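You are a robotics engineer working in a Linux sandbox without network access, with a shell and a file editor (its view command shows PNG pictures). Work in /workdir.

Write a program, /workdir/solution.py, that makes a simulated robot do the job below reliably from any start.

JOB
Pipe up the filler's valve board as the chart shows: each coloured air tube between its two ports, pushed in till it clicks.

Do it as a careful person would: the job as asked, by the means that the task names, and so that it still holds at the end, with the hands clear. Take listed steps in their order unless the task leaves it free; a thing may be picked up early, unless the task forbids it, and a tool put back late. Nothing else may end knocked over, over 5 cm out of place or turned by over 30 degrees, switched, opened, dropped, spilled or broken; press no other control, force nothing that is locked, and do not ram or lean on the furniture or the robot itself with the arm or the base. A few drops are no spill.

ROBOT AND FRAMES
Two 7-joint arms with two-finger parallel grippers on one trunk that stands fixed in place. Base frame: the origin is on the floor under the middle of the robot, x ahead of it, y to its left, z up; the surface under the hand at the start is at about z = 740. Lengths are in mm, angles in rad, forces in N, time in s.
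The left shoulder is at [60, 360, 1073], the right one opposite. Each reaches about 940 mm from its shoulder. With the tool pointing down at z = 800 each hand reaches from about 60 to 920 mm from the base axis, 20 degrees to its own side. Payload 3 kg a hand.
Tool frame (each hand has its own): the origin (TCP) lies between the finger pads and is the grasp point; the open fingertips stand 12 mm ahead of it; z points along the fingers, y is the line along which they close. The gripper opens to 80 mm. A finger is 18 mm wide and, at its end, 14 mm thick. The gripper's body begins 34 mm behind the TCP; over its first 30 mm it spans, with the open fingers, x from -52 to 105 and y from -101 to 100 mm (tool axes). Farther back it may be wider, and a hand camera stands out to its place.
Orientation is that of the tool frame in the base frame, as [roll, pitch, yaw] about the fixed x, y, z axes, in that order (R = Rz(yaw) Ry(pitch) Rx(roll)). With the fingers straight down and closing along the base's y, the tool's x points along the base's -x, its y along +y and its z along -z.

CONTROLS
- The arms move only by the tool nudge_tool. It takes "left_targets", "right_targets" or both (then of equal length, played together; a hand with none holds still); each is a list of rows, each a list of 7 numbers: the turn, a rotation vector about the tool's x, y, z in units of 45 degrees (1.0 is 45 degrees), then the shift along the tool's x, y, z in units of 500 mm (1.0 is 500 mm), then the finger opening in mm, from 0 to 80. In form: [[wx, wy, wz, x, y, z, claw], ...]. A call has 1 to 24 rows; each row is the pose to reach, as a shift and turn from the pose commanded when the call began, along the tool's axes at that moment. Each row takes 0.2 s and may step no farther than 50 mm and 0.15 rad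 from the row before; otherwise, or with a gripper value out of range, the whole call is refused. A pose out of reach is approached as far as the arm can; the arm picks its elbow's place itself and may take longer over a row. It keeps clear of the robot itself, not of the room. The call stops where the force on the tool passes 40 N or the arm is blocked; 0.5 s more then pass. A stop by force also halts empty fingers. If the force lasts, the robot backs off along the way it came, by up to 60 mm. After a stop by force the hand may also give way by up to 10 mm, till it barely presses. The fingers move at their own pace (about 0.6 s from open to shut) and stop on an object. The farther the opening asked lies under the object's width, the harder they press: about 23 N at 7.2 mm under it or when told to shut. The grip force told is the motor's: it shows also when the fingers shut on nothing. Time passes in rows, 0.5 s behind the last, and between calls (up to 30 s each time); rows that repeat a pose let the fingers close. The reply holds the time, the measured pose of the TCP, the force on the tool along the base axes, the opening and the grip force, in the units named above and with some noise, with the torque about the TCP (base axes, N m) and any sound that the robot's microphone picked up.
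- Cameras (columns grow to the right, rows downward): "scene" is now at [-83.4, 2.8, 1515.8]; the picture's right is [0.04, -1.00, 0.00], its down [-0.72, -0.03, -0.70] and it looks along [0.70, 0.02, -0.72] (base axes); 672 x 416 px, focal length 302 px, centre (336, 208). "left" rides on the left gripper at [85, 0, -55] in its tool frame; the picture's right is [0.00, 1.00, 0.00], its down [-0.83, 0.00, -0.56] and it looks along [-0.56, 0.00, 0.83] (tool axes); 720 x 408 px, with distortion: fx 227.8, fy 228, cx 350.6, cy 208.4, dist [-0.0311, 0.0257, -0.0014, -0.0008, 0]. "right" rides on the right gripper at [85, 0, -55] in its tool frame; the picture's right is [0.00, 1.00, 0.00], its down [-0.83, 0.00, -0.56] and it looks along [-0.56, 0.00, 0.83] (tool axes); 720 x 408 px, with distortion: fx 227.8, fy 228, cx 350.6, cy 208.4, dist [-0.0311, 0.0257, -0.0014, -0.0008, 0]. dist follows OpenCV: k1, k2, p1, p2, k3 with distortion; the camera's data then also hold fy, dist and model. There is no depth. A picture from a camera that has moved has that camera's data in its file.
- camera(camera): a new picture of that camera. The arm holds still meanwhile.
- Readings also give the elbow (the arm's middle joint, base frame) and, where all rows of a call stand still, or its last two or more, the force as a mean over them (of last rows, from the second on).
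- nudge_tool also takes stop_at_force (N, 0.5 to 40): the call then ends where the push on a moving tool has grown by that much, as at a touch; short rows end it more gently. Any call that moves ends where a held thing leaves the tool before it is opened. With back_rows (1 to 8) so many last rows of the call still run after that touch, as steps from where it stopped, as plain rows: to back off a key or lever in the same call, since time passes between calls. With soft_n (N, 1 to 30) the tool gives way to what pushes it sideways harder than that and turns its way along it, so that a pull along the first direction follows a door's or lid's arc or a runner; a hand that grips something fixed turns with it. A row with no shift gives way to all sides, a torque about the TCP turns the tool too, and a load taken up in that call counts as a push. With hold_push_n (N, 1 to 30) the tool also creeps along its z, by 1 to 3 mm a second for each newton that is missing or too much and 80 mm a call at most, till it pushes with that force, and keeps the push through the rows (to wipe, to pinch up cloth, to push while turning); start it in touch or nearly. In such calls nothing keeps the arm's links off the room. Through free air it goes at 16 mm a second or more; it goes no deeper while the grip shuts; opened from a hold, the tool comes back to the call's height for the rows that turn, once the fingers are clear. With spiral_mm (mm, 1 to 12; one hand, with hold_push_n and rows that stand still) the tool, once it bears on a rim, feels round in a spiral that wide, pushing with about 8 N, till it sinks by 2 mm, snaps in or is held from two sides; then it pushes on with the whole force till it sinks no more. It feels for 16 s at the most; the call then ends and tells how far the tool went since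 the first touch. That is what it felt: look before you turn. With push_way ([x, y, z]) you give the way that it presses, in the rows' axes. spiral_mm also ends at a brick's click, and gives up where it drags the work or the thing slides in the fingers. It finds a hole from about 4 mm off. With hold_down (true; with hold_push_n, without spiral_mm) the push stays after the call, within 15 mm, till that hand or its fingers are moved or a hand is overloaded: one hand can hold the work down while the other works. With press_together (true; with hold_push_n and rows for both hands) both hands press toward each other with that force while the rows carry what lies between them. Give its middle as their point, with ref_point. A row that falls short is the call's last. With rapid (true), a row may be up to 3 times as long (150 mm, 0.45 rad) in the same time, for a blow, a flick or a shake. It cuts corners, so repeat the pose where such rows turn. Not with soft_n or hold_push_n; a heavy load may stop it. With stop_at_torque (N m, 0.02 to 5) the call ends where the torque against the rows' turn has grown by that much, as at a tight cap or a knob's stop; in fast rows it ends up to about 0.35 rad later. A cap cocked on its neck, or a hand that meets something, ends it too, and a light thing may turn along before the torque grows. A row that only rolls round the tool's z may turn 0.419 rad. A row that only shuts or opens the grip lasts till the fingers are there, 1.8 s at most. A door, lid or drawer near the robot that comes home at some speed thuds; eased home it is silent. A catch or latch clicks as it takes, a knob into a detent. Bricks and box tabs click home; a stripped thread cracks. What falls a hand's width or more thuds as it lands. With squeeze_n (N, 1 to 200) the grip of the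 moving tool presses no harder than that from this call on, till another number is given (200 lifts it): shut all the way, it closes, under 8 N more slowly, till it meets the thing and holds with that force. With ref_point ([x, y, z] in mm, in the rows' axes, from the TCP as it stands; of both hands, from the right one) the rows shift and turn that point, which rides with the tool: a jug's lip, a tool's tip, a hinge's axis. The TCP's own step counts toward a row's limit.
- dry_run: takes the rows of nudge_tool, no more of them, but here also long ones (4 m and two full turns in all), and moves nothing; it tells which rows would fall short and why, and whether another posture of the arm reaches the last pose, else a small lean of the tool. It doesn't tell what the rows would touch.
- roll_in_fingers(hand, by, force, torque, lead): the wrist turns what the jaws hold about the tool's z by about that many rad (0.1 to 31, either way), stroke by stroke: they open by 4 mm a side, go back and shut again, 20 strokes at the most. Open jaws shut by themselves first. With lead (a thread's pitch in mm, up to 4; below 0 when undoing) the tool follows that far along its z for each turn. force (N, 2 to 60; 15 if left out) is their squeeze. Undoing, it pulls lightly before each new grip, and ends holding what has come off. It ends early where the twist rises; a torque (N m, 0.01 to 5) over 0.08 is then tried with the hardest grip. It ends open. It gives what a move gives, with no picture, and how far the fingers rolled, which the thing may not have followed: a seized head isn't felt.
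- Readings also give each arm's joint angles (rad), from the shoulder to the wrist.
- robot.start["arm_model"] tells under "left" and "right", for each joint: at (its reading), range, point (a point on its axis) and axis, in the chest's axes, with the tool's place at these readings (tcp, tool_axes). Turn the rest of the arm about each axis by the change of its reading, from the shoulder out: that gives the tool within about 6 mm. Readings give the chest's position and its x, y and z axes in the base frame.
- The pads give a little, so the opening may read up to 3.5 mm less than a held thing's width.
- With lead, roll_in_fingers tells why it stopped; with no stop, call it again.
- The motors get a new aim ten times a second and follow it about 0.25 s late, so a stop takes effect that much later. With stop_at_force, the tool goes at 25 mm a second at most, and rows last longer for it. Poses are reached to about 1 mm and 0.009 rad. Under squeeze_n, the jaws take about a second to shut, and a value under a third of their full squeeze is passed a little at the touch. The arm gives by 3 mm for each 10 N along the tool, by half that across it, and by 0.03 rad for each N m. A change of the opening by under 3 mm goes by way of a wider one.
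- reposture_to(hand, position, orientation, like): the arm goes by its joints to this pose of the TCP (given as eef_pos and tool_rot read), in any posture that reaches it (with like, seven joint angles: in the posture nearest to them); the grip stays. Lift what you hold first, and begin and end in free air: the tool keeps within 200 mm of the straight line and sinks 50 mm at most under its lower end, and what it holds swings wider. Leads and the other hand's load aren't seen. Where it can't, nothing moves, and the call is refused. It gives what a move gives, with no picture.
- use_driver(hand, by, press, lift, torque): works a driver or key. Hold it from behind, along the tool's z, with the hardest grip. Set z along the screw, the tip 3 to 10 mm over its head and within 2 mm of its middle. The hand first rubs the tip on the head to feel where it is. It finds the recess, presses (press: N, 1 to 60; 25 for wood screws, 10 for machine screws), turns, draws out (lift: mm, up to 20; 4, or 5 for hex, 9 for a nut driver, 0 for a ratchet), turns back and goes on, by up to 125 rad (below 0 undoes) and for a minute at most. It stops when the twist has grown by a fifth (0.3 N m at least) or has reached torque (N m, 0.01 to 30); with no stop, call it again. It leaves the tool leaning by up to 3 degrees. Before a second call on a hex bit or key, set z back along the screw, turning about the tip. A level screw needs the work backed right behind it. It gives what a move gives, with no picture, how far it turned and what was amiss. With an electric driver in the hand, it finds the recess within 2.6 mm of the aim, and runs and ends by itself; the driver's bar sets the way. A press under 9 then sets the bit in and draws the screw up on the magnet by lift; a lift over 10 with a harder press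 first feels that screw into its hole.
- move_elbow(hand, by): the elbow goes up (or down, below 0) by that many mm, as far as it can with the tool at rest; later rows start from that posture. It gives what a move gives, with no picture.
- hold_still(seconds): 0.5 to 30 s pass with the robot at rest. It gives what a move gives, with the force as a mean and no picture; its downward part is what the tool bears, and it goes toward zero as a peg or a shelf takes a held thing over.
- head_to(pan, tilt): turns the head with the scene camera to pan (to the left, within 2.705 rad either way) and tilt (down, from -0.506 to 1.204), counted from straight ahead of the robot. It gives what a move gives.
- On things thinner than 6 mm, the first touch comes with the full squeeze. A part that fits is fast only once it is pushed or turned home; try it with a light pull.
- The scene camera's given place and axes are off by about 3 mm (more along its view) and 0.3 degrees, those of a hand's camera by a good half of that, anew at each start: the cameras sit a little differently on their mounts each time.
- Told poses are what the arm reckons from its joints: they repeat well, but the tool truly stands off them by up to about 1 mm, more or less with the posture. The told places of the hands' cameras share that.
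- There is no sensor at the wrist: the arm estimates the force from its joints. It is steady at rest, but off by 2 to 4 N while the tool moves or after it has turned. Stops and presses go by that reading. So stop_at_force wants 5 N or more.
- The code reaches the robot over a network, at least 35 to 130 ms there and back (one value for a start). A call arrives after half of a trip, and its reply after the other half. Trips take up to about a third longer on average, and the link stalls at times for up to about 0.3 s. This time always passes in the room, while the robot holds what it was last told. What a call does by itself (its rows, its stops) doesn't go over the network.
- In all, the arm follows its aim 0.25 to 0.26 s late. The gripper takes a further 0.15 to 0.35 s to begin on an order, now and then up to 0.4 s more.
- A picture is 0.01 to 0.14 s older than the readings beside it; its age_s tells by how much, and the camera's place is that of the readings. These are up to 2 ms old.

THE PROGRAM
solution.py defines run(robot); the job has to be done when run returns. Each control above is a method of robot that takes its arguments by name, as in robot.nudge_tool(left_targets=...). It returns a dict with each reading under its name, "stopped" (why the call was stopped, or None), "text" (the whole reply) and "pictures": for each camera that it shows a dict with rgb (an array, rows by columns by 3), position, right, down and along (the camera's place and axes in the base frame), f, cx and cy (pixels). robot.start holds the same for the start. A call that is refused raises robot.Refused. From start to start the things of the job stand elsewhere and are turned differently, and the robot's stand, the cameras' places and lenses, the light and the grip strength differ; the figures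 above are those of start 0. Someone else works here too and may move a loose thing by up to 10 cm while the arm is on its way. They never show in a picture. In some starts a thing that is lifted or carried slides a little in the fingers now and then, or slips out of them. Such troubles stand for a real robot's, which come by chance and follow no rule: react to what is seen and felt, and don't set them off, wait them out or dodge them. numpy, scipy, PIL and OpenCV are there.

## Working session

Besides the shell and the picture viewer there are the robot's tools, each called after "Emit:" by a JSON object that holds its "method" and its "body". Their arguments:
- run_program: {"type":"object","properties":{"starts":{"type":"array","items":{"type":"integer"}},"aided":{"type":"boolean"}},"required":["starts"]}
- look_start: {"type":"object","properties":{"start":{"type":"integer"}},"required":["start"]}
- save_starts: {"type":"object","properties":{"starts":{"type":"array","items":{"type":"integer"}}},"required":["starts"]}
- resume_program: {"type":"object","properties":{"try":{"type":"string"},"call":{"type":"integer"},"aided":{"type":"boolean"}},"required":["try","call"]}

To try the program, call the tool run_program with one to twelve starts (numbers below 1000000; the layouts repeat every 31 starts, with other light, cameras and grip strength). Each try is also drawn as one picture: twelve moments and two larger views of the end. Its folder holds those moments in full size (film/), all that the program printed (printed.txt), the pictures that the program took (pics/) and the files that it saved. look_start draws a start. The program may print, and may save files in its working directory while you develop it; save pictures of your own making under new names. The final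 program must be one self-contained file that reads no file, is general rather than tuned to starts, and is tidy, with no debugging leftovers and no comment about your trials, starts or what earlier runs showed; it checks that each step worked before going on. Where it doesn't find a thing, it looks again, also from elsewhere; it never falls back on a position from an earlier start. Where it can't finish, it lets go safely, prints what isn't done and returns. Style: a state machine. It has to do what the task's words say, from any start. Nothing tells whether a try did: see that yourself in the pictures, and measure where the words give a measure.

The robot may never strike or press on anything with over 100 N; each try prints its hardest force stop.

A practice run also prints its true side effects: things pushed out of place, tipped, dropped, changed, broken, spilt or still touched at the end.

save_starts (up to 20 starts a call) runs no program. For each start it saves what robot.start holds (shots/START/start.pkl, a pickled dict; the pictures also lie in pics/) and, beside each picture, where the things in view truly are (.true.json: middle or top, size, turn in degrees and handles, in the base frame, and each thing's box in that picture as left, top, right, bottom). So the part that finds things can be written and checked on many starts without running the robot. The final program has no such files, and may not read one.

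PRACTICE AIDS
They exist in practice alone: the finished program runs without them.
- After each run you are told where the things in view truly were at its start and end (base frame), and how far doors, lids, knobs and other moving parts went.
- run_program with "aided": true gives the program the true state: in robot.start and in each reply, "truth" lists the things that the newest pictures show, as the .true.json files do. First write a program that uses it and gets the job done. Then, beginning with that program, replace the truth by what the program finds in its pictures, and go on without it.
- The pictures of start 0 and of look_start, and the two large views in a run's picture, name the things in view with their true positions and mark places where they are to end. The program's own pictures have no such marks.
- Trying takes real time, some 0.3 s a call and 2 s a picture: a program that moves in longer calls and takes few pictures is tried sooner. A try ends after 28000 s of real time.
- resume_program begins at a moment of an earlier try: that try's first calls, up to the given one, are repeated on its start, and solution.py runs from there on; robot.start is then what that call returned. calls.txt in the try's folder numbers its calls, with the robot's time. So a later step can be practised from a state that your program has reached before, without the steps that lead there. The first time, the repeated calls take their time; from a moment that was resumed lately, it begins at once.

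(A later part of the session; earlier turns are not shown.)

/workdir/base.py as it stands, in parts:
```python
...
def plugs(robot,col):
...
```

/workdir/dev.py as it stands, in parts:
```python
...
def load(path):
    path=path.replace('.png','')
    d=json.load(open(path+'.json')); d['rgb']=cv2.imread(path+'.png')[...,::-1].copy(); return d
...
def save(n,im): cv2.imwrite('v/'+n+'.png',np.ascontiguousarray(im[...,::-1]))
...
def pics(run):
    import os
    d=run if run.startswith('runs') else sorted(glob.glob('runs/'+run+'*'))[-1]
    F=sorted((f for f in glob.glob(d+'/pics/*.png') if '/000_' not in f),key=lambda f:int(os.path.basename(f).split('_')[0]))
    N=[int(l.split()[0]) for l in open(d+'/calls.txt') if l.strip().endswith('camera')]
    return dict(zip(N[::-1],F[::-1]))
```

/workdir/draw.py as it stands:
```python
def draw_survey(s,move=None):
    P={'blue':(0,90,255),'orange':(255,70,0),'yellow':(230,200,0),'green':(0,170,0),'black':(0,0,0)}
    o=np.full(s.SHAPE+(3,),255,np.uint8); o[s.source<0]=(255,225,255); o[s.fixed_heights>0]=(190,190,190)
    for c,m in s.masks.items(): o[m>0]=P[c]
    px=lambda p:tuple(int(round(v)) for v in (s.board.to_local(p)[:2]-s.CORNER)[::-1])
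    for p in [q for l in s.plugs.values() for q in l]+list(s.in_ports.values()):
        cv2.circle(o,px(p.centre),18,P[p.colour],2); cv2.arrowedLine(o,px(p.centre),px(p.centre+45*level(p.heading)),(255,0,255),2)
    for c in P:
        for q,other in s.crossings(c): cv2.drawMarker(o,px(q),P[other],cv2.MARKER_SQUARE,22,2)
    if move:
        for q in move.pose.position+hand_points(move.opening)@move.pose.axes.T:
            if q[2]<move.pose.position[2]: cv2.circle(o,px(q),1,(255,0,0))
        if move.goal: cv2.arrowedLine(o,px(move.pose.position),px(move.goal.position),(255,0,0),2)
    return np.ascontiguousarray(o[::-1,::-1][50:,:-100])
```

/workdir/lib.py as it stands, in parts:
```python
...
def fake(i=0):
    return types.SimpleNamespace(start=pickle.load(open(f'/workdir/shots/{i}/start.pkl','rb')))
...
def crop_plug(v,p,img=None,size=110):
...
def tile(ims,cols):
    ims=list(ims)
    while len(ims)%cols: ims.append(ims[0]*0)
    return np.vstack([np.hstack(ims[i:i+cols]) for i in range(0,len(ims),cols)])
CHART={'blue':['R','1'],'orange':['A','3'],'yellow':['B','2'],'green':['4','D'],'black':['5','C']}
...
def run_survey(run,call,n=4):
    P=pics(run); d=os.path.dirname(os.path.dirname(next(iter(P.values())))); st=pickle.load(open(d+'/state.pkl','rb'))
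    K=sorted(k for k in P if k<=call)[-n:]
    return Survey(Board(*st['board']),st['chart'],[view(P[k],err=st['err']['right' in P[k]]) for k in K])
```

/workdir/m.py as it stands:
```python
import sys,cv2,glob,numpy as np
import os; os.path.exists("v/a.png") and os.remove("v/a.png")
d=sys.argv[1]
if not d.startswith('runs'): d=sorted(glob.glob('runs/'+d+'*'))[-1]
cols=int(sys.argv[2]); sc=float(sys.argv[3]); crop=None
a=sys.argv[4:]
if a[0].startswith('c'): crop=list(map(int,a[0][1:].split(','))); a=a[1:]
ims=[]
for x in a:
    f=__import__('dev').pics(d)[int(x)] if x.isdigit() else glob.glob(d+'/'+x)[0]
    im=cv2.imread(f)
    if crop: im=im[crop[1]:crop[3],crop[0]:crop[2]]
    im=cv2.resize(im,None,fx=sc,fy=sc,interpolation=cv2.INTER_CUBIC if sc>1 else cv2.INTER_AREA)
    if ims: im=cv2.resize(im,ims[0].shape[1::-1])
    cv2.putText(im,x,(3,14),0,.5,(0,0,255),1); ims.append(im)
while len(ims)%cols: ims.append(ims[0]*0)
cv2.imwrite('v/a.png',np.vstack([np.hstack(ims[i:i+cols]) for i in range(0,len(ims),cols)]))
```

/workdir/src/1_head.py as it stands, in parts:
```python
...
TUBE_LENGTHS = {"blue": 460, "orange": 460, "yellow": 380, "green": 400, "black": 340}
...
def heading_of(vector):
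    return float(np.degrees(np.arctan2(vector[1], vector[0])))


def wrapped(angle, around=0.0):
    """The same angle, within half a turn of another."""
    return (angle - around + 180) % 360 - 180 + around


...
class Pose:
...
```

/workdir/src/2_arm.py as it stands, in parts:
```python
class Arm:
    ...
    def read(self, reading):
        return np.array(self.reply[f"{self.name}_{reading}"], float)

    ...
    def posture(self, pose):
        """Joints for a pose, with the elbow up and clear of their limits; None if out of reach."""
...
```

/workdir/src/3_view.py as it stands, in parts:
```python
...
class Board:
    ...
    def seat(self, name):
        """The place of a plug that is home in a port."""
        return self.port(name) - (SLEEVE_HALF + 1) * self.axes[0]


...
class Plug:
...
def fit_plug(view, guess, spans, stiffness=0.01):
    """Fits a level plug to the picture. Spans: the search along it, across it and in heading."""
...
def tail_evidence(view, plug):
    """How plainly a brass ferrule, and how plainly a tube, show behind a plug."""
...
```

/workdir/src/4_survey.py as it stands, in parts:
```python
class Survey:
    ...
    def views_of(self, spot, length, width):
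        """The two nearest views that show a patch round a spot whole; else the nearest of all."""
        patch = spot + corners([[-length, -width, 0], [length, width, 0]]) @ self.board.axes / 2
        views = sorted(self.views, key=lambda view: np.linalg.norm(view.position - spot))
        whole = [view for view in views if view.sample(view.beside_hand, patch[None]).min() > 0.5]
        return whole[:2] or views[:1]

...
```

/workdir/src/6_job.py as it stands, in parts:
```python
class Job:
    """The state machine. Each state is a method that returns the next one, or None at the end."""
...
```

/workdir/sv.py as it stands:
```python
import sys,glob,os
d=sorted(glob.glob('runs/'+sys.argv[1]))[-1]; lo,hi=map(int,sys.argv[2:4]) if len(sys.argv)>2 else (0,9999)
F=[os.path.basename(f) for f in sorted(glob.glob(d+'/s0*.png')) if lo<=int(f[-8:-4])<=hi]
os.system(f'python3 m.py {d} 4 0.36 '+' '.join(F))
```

```bash
cd /workdir && grep -E "\->|spot|held" runs/010_start31/log.txt | cut -c1-170; python3 sv.py 010_start31 110 720
```

```text
[43 65] in  clicked 0 lying 22222 -> shift right yellow None [634. -39. 754.] h-80 t0 18 [383.  73. 754.] h-80 t0 cpu 0.4
[69 109] in  clicked 0 lying 22222 -> rake left green None [710. 102. 756.] h0 t25 0 [641. 102. 756.] h0 t18 cpu 0.3
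[90 147] in  clicked 0 lying 22222 -> shift left green None [634. 102. 754.] h99 t0 18 [380. -84. 754.] h99 t0 cpu 0.3
[118 193] in  clicked 0 lying 22222 -> rake left black None [736.   2. 757.] h0 t38 0 [642.   1. 757.] h0 t28 cpu 0.2
[141 234] in  clicked 0 lying 21222 -> pick_up right black 5 [634. -47. 754.] h-96 t20 32  cpu 0.4
[157 260]    spot [523.  84. 748.]
[158 260]   held [ 3.5 -0.6 -8.3] s0.22 w13.5 err [ 2.9 -0.3 -1.3] tilt 90
[176 292] in 5 clicked 1 lying 21221 -> shift left black None [524.  95. 754.] h126 t0 18 [571. -95. 754.] h126 t0 cpu 0.1
[203 340] in 5 clicked 1 lying 22221 -> shift right black None [485. -85. 754.] h-37 t0 18 [556. -12. 754.] h-37 t0 cpu 0.1
[229 386] in 5 clicked 1 lying 21221 -> shift left black None [489.  36. 754.] h140 t0 18 [547.   1. 754.] h140 t0 cpu 0.1
[256 428] in 5 clicked 1 lying 21221 -> shift left black None [503.  25. 754.] h135 t0 18 [559. -13. 754.] h135 t0 cpu 0.1
[283 469] in 5 clicked 1 lying 21221 -> shift left black None [514.   4. 754.] h125 t0 18 [580. -19. 754.] h125 t0 cpu 0.1
[310 512] in 5 clicked 1 lying 21221 -> shift left black None [530. -16. 754.] h117 t0 18 [602. -26. 754.] h117 t0 cpu 0.1
[337 557] in 5 clicked 1 lying 21221 -> shift right black None [543. -36. 754.] h-58 t0 18 [617. -37. 754.] h-58 t0 cpu 0.1
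[363 601] in 5 clicked 1 lying 21221 -> pick_up right black C [459.  42. 754.] h-214 t20 28  cpu 0.0
[377 622]   held [ 3.9 -0.8 -8.3] s0.29 w14.0 err [ 0.8 -1.  -2.2] tilt 81
[380 634]    nudge_tool stopped: row 3 (right hand): it sank and bears again, or is held from two sides [] [(([ 738.7, -147.2,  788.2]), ([ 1.4,  2.3, -4.1]))]
[381 642]    nudge_tool stopped: row 3 (right hand): it sank and bears again, or is held from two sides [] [(([ 739.2, -147.3,  789.1]), ([ 0.2,  0.9, -4.9]))]
[396 669] in 5 clicked 1 lying 21221 -> pick_up left yellow 2 [628. 246. 754.] h23 t20 32  cpu 0.3
[414 698]    spot [498. 289. 748.]
[415 698]   held [ 3.9 -0.5 -8.3] s0.72 w13.8 err [-1.4 -0.6 -2.4] tilt 87
[435 732] in 25 clicked 2 lying 21121 -> shift left yellow None [481. 113. 754.] h111 t0 18 [587. -15. 754.] h111 t0 cpu 0.1
[462 780] in 25 clicked 2 lying 21121 -> shift left yellow None [464.   5. 754.] h134 t0 18 [546.  51. 754.] h134 t0 cpu 0.1
[489 822] in 25 clicked 2 lying 21121 -> shift left yellow None [459.  83. 754.] h123 t0 18 [544.  42. 754.] h123 t0 cpu 0.1
[516 864] in 25 clicked 2 lying 21121 -> shift left yellow None [453.  64. 754.] h130 t0 18 [532. 221. 754.] h130 t0 cpu 0.1
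[543 910] in 25 clicked 2 lying 21121 -> pick_up left yellow B [519. 259. 754.] h99 t20 32  cpu 0.1
[557 929]   held [ 4.2 -0.  -8.3] s0.71 w13.8 err [-1.  -0.2  0.1] tilt 90
[576 961] in B25 clicked 3 lying 21021 -> pick_up left orange 3 [568. 245. 754.] h92 t20 32  cpu 0.3
[592 989]    spot [446. 303. 748.]
[593 989]   held [ 3.8  0.2 -8.3] s0.77 w13.7 err [-1.1 -0.7 -1.2] tilt 89
[613 1022] in 3B25 clicked 4 lying 21021 -> shift right black None [ 624. -217.  754.] h-49 t0 18 [567.  22. 754.] h-49 t0 cpu 0.0
[631 1054] in 3B25 clicked 4 lying 21021 -> shift right black None [ 595. -237.  754.] h-249 t0 18 [562.  24. 754.] h-249 t0 cpu 0.1
[657 1104] in 3B25 clicked 4 lying 21021 -> pick_up right black C [518. -23. 754.] h-108 t20 32  cpu 0.0
[670 1122]   held [ 4.4 -0.  -8.3] s0.20 w13.5 err [2.9 1.2 0. ] tilt 90
[688 1155] in 3B25C clicked 5 lying 21020 -> pick_up left orange A [431. 298. 754.] h118 t20 32  cpu 0.0
[702 1174]   held [ 3.5  0.5 -8.3] s0.74 w13.9 err [ 0.3 -0.3 -0.4] tilt 90
[720 1204] in A3B25C clicked 6 lying 20020 -> finish cpu 0.0
```

View /workdir/v/a.png

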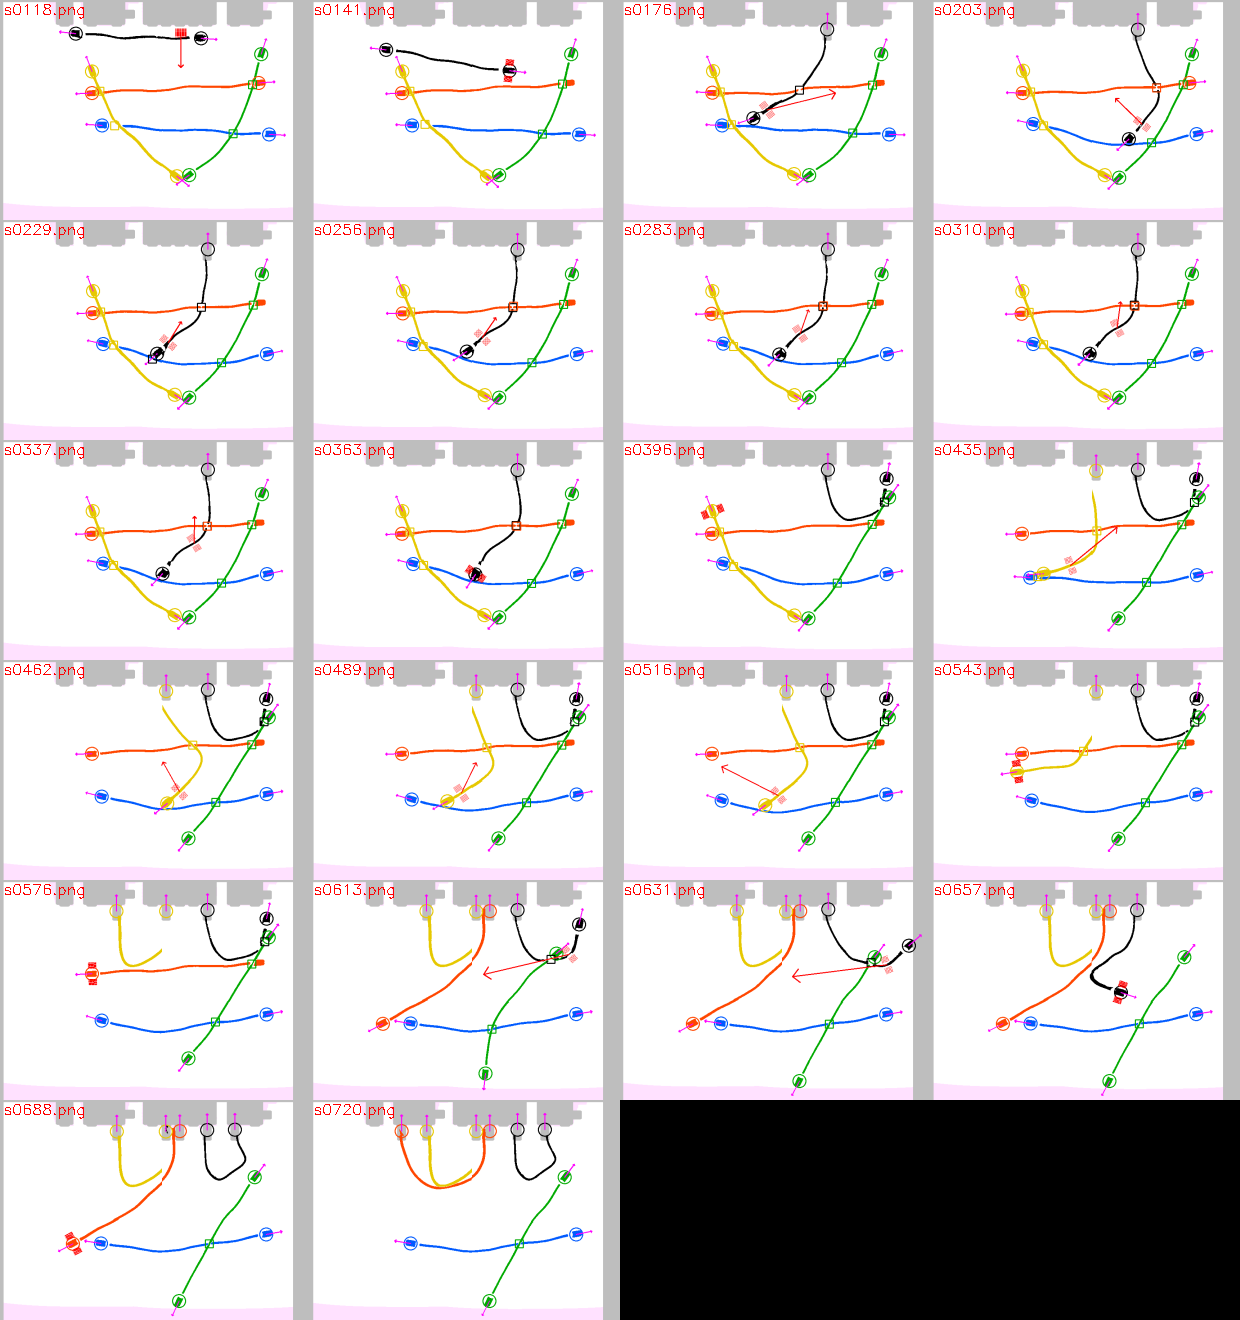

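```bash
cd /workdir && cat > t9.py <<'E'
from lib import *
import re
for d in sorted(sum([glob.glob('runs/'+a+'*') for a in sys.argv[1:]],[])):
    if not os.path.exists(d+'/calls.txt'): continue
    spot=None; out=[]
    for l in open(d+'/log.txt'):
        if 'spot' in l: spot=np.array(re.findall(r'-?\d+\.',l)[:3],float)
        elif '->' in l:
            if spot is not None:
                S=run_survey(d,int(l[1:].split()[0])); seat=S.board.seat(port); L=TUBE_LENGTHS[col]
                f=lambda p:'%.2f %3.0f'%(np.linalg.norm((p-seat)[:2])/L,wrapped(180-heading_of(p-seat)))
                for p in S.plugs[col]: out.append('%s%s %s > %s h%.0f'%(col[:3],port,f(spot),f(p.centre),wrapped(180-p.heading)))
            spot=None
            m=re.search(r'pick_up \w+ (\w+) (\w)',l)
            if m: col,port=m[1],m[2]
    print(d[5:],' | '.join(out))
E
python3 t9.py 008 009 010
cat > t10.py <<'E'
from lib import *
import re
ims=[]; rec=[]
for d in sorted(sum([glob.glob('runs/'+a+'*') for a in sys.argv[1:]],[])):
    if not os.path.exists(d+'/calls.txt'): continue
    prev=''
    for l in open(d+'/log.txt'):
        if 'pop' in l: prev=''
        m=re.search(r'^\[(\d+) \d+\] in (\w*) ',l)
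        if m:
            lost=set(prev)-set(m[2]); prev=m[2]
            if lost:
                S=run_survey(d,int(m[1]))
                for port in lost:
                    c=[c for c in CHART if port in CHART[c]][0]; seat=S.board.seat(port); v=S.views_of(seat,32,18)[0]
                    p=fit_plug(v,Plug(c,seat,S.board.heading),(5,2,0)); print(d,m[1],port,p.centre-seat,'%.2f'%p.score,tail_evidence(v,p))
                    ims+=crop_plug(v,p,size=150)
save('a',tile(ims,8))
E
python3 t10.py 010
```

```text
008_start11 
008_start13 
009_start15 
009_start21 
009_start24 
009_start3 
009_start4 bla5 0.92 -20 > 0.97 -28 h-47 | blu1 0.92  35 > 0.94  38 h61 | yelB 0.92  25 > 0.96  28 h44 | oraA 0.92 -25 > 0.99 -21 h-29 | gre4 0.92 -15 > 0.99 -19 h-24
009_start5 
009_start7 
009_start9 yelB 0.92 -15 > 1.00  -5 h-5 | oraA 0.92 -25 > 0.96 -35 h-51 | blu1 0.92  25 > 0.94  44 h62 | bla5 0.92 -15 > 0.98 -20 h-32 | gre4 0.92 -15 > 0.99 -17 h-23
010_start31 bla5 0.80  35 > 0.94  40 h72 | yel2 0.92  45 > 0.85  27 h86 | ora3 0.92  45 > 0.94  43 h61
010_start34 gre4 0.92 -15 > 1.00 -12 h-18 | oraA 0.80 -55 > 0.89 -55 h-94 | blu1 0.92  40 > 0.94  41 h63 | bla5 0.92 -15 > 0.99 -15 h-24 | yel2 0.92  15 > 0.99  16 h22
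010_start52 yelB 0.92 -15 > 1.00 -11 h-21 | bla5 0.92 -18 > 0.99 -18 h-28 | blu1 0.92  25 > 0.98  20 h32 | gre4 0.92 -15 > 0.99 -18 h-29 | oraA 0.92 -25 > 0.97 -28 h-40
010_start56 bla5 0.92  -3 > 1.01  -3 h-1 | yelB 0.92  -8 > 1.00   6 h10 | blu1 0.92  25 > 0.96  31 h48 | gre4 0.92 -23 > 0.98 -24 h-35 | oraA 0.92 -25 > 1.00  -4 h-7 | bla5 0.92 -15 > 1.34  18 h60 | bla5 0.92 -15 > 0.53  -1 h169 | bla5 0.92 -15 > 0.99  35 h116 | bla5 0.92 -15 > 0.54  -1 h174 | bla5 0.92 -15 > 0.87 -28 h-66
010_start60 bla5 0.92 -15 > 1.00 -17 h-24 | yelB 0.92   5 > 0.98  19 h24 | blu1 0.92 -25 > 1.00  -5 h-7 | gre4 0.92 -15 > 0.99 -13 h-19 | ora3 0.92  25 > 0.97  27 h39
010_start61 bla5 0.92  -5 > 1.00  -9 h-19 | bluR 0.80  -3 > 0.85  -5 h47 | gre4 0.92 -15 > 0.99 -20 h-30 | oraA 0.80 -15 > 1.00  10 h15
runs/010_start56 423 5 [ 0.  -0.1  0. ] 0.24 [0.73 1.  ]
runs/010_start56 492 C [1.92 0.17 0.  ] 0.25 [0.69 0.91]
runs/010_start56 675 5 [-3.5  -0.91  0.  ] 0.18 [0.63 0.92]
runs/010_start56 694 C [ 2.92 -1.26  0.  ] 0.23 [0.72 0.87]
runs/010_start60 365 R [1.83 0.57 0.  ] 0.63 [0.66 0.83]
runs/010_start60 416 R [1.25 1.07 0.  ] 0.63 [0.66 0.79]
runs/010_start61 441 R [-2.25 -0.84  0.  ] 0.41 [0.19 0.81]
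runs/010_start61 618 R [0.25 0.6  0.  ] 0.60 [0.65 0.81]
```

View /workdir/v/a.png

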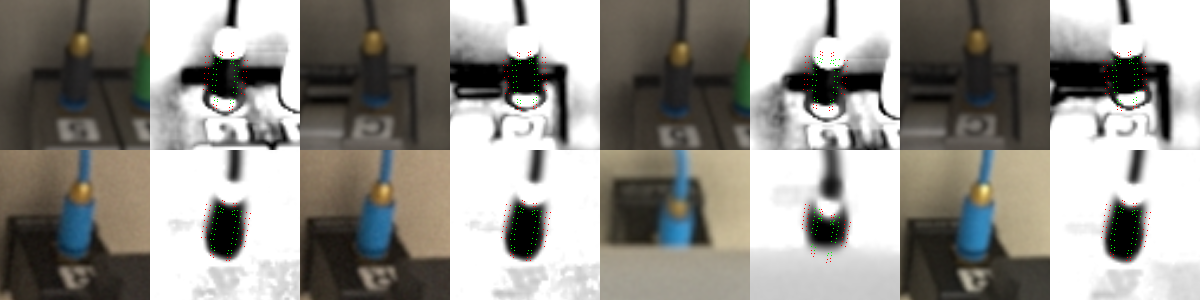

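```bash
cd /workdir && grep -hE "held " runs/010_*/log.txt | grep -v EXC | awk '{print}' | grep -vE "tilt (88|89|90)" | cut -c1-120; echo; sed -n '/^\[492/,/^\[675/p' runs/010_start56/log.txt | cut -c1-175; grep -E "^ *(54[0-9]) " runs/010_start56/calls.txt | cut -c1-300; python3 m.py 010_start56 3 1.2 c230,130,480,330 542 584 $(grep held runs/010_start56/log.txt | head -1 | sed 's/\[\([0-9]*\).*/\1/')
```

```text
[377 622]   held [ 3.9 -0.8 -8.3] s0.29 w14.0 err [ 0.8 -1.  -2.2] tilt 81
[380 634]    nudge_tool stopped: row 3 (right hand): it sank and bears again, or is held from two sides [] [(([ 738.7, -
[381 642]    nudge_tool stopped: row 3 (right hand): it sank and bears again, or is held from two sides [] [(([ 739.2, -
[415 698]   held [ 3.9 -0.5 -8.3] s0.72 w13.8 err [-1.4 -0.6 -2.4] tilt 87
[250 422]   held [ 3.5 -0.9 -8.3] s0.76 w13.9 err [-2.5 -1.1 -2.2] tilt 92
[280 470]   held [ 3.  -1.1 -8.3] s0.82 w13.7 err [-0.6 -0.5 -0.7] tilt 87
[400 667]   held [ 4.4 -0.2 -8.3] s0.61 w13.9 err [-0.3 -0.8 -0.9] tilt 93
[462 768]   held [ 4.2  0.3 -8.3] s0.29 w13.7 err [2.9 0.6 0.2] tilt 93
[80 126]   held [ 2.2  0.3 -8.3] s0.69 w13.8 err [-1.1  0.  -0.5] tilt 96
[312 503]   held [ 4.4  0.2 -8.3] s0.60 w13.8 err [ 0.8 -0.  -0.6] tilt 91
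[344 552]   held [ 4.8 -0.3 -8.3] s0.57 w13.5 err [1.7 0.1 0.3] tilt 92
[289 479]   held [ 3.9  0.1 -8.3] s0.62 w13.7 err [-0.3  0.4 -1.2] tilt 91
[441 724]   held [ 3.2 -0.1 -8.3] s0.81 w13.8 err [-0.8 -0.4 -2.2] tilt 93
[474 777]   held [ 4.4 -0.1 -8.3] s0.74 w13.8 err [-0.4  0.  -1. ] tilt 91
[542 890]   held [ 1.5  0.5 -8.3] s0.37 w13.9 err [-1.4  0.3 -1.9] tilt 82
[545 901]    nudge_tool stopped: row 3 (right hand): it sank and bears again, or is held from two sides [] [(([ 739. , -
[546 909]    nudge_tool stopped: row 3 (right hand): it sank and bears again, or is held from two sides [] [(([ 739.8, -
[584 970]   held [ 0.8 -0.1 -8.3] s0.39 w13.7 err [-1.8  0.4 -2.6] tilt 82
[587 981]    nudge_tool stopped: row 3 (right hand): it sank and bears again, or is held from two sides [] [(([ 739.3, -
[588 989]    nudge_tool stopped: row 3 (right hand): it sank and bears again, or is held from two sides [] [(([ 740.2, -
[625 1052]   held [ 3.1  0.2 -8.3] s0.39 w13.9 err [ 0.3 -0.2 -1.1] tilt 87
[657 1103]   held [ 2.6 -0.4 -8.3] s0.37 w13.8 err [ 0.1  0.  -1. ] tilt 86
[721 1222]    nudge_tool stopped: row 3 (right hand): it sank and bears again, or is held from two sides [] [(([ 743.9, 
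[722 1231]    nudge_tool stopped: row 3 (right hand): it sank and bears again, or is held from two sides [] [(([ 744.2, 
[746 1283]    nudge_tool stopped: row 3 (right hand): it sank and bears again, or is held from two sides [] [(([ 743. , 
[747 1291]    nudge_tool stopped: row 3 (right hand): it sank and bears again, or is held from two sides [] [(([ 743.3, 
[141 229]   held [ 1.2 -0.6 -8.3] s0.26 w14.0 err [-0.7 -0.5 -2.4] tilt 82
[347 581]   held [ 2.8 -0.8 -8.3] s0.60 w14.0 err [-0.3  0.3 -1.7] tilt 94
[400 682]    nudge_tool stopped: row 3 (left hand): it sank and bears again, or is held from two sides [] [(([742.3, 274
[401 690]    nudge_tool stopped: row 3 (left hand): it sank and bears again, or is held from two sides [] [(([742.4, 275
[459 808]    nudge_tool stopped: row 3 (left hand): it sank and bears again, or is held from two sides [] [(([742.3, 273
[484 863]    nudge_tool stopped: row 3 (left hand): it sank and bears again, or is held from two sides [] [(([743. , 274
[485 870]    nudge_tool stopped: row 3 (left hand): it sank and bears again, or is held from two sides [] [(([743.1, 274
[574 1015]   held [ 3.2 -0.7 -8.3] s0.80 w13.8 err [-0.4 -0.1 -1.3] tilt 91
[352 585]   held [ 3.9 -1.  -8.3] s0.61 w13.9 err [ 0.1  0.9 -1.1] tilt 91
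[599 999]   held [ 4.6 -0.5 -8.3] s0.75 w14.1 err [-0.8 -0.1 -1.6] tilt 91
[718 1201]    nudge_tool stopped: row 3 (left hand): it sank and bears again, or is held from two sides [] [(([741.2, 22

[492 809] in R1A3B24D clicked 8 lying 00000 -> shift right black None [ 632. -185.  754.] h-34 t0 18 [ 420. -129.  754.] h-34 t0 cpu 0.1
[501 827]    nudge_tool stopped:  ['heard: pop, pop'] [(([ 419.5, -129.2,  813.8]), ([ 0.4,  1.1, -0.6]))]
[518 853] in R1A3B24D clicked 8 lying 00002 -> pick_up right black 5 [ 505. -210.  755.] h-28 t20 32  cpu 0.1
[541 890]    spot [ 444. -202.  748.]
[542 890]   held [ 1.5  0.5 -8.3] s0.37 w13.9 err [-1.4  0.3 -1.9] tilt 82
[545 901]    nudge_tool stopped: row 3 (right hand): it sank and bears again, or is held from two sides [] [(([ 739. , -121. ,  787.8]), ([-1. ,  1.9, -2.9]))]
[546 909]    nudge_tool stopped: row 3 (right hand): it sank and bears again, or is held from two sides [] [(([ 739.8, -120.9,  789.2]), ([-2. ,  1.7, -1.7]))]
[548 912] push_home EXC Trouble('the black plug did not go into port 5') [ 715. -121.  789.] h1 t16 w 13.9
[555 924]    recover done 8
[565 941] in R1A3B24D clicked 8 lying 00002 -> pick_up right black 5 [ 561. -124.  755.] h11 t20 32  cpu 0.1
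[583 970]    spot [ 444. -202.  748.]
[584 970]   held [ 0.8 -0.1 -8.3] s0.39 w13.7 err [-1.8  0.4 -2.6] tilt 82
[587 981]    nudge_tool stopped: row 3 (right hand): it sank and bears again, or is held from two sides [] [(([ 739.3, -120.6,  787.2]), ([-1.8, -1.1, -1.2]))]
[588 989]    nudge_tool stopped: row 3 (right hand): it sank and bears again, or is held from two sides [] [(([ 740.2, -120.8,  788.2]), ([-3. , -0.4, -0.3]))]
[590 992] push_home EXC Trouble('the black plug did not go into port 5') [ 715. -121.  788.] h1 t15 w 13.7
[597 1004]    recover done 8
[607 1021] in R1A3B24D clicked 8 lying 00002 -> pick_up right black 5 [469.  71. 755.] h64 t20 32  cpu 0.1
[624 1052]    spot [ 444. -202.  748.]
[625 1052]   held [ 3.1  0.2 -8.3] s0.39 w13.9 err [ 0.3 -0.2 -1.1] tilt 87
[628 1060]    snap
[643 1084] in R1A3B24D5 clicked 9 lying 00001 -> pick_up right black C [ 486. -258.  755.] h-114 t20 32  cpu 0.0
[657 1103]   held [ 2.6 -0.4 -8.3] s0.37 w13.8 err [ 0.1  0.  -1. ] tilt 86
[660 1110]    snap
[675 1136] in R1A3B24DC clicked 9 lying 00000 -> rake right black None [ 668. -225.  756.] h-60 t25 0 [ 635. -166.  756.] h-60 t18 cpu 0.3
540 888.3 s reposture_to
541 889.8 s reposture_to
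542 889.8 s camera
543 891.2 s nudge_tool
544 892.6 s nudge_tool
545 901.4 s nudge_tool
546 909.2 s nudge_tool
547 910.8 s nudge_tool
548 912.2 s nudge_tool
549 913.2 s nudge_tool
```

View /workdir/v/a.png

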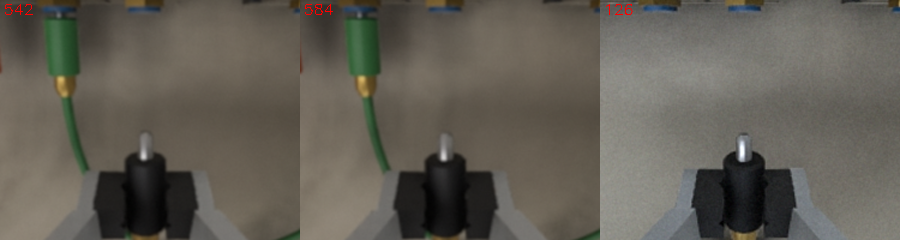

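```bash
cd /workdir && cat > t.py <<'E'
from lib import *
A=Job(fake(3)).arms
for arm,p,h,t in((0,[341,284],119,20),(0,[376,213],115,0),(1,[313,-217],-115,20)):
    for z in(755,790,825,860,910):
        j=A[arm].posture(Pose(np.array([*p,z],float),h,t)); print(z,j)
print(A[0].model['range'])
import re
for d in sorted(glob.glob('runs/010*')):
    P=pics(d); c=int(re.search(r'\[(\d+) \d+\] in ',open(d+'/log.txt').read())[1]); K=sorted(k for k in P if k<=c)[-3:-1]
    print(d,re.search(r'measure_ports (.*)',open(d+'/log.txt').read())[1][:60])
    globals().setdefault('ims',[]).append(np.hstack([load(P[k])['rgb'][-45:] for k in K])); ims[-1][-16,::8]=255,0,0
save('a',np.vstack(ims))
E
python3 t.py; grep -h "3[01][0-9] " runs/010_start34/log.txt | grep "\->" | cut -c1-150
```

```text
755 [ 0.22  0.27  0.04  2.79 -0.7   0.41 -0.12]
790 [-0.76  0.25  0.97  2.8  -0.86  0.63 -0.03]
825 None
860 None
910 [ 1.46 -0.73 -1.17  2.8  -0.89  1.25 -0.01]
755 [ 0.28  0.33  0.03  2.79 -0.53  0.02 -0.3 ]
790 None
825 None
860 None
910 [ 1.54 -0.74 -1.27  2.8  -0.97  0.89 -0.02]
755 [ 0.5   0.27  0.01  2.79 -0.52  0.42 -0.11]
790 [-0.33  0.2   0.81  2.81 -0.67  0.59 -0.02]
825 None
860 None
910 [ 1.56 -0.56 -1.04  2.8  -0.7   1.13  0.01]
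[[-2.86  2.86]
 [-1.73  1.73]
 [-2.86  2.86]
 [ 0.1   3.04]
 [-2.86  2.86]
 [-0.58  3.12]
 [-3.65  2.08]]
runs/010_start31 Board(origin=([760.1,   4.8, 738.7]), heading=np.float64(0.1
runs/010_start34 Board(origin=([759.6, -44.9, 739.6]), heading=np.float64(0.1
runs/010_start52 Board(origin=([759.3, -44.2, 739.4]), heading=np.float64(0.0
runs/010_start56 Board(origin=([759.5, -44.9, 739.3]), heading=np.float64(0.1
runs/010_start60 Board(origin=([759.3, -44.2, 738.5]), heading=np.float64(0.1
runs/010_start61 Board(origin=([758.9, -93.9, 737.9]), heading=np.float64(0.0
[314 528] in A34D clicked 4 lying 20202 -> pick_up left yellow B [341. 284. 755.] h118 t20 32  cpu 0.2
```

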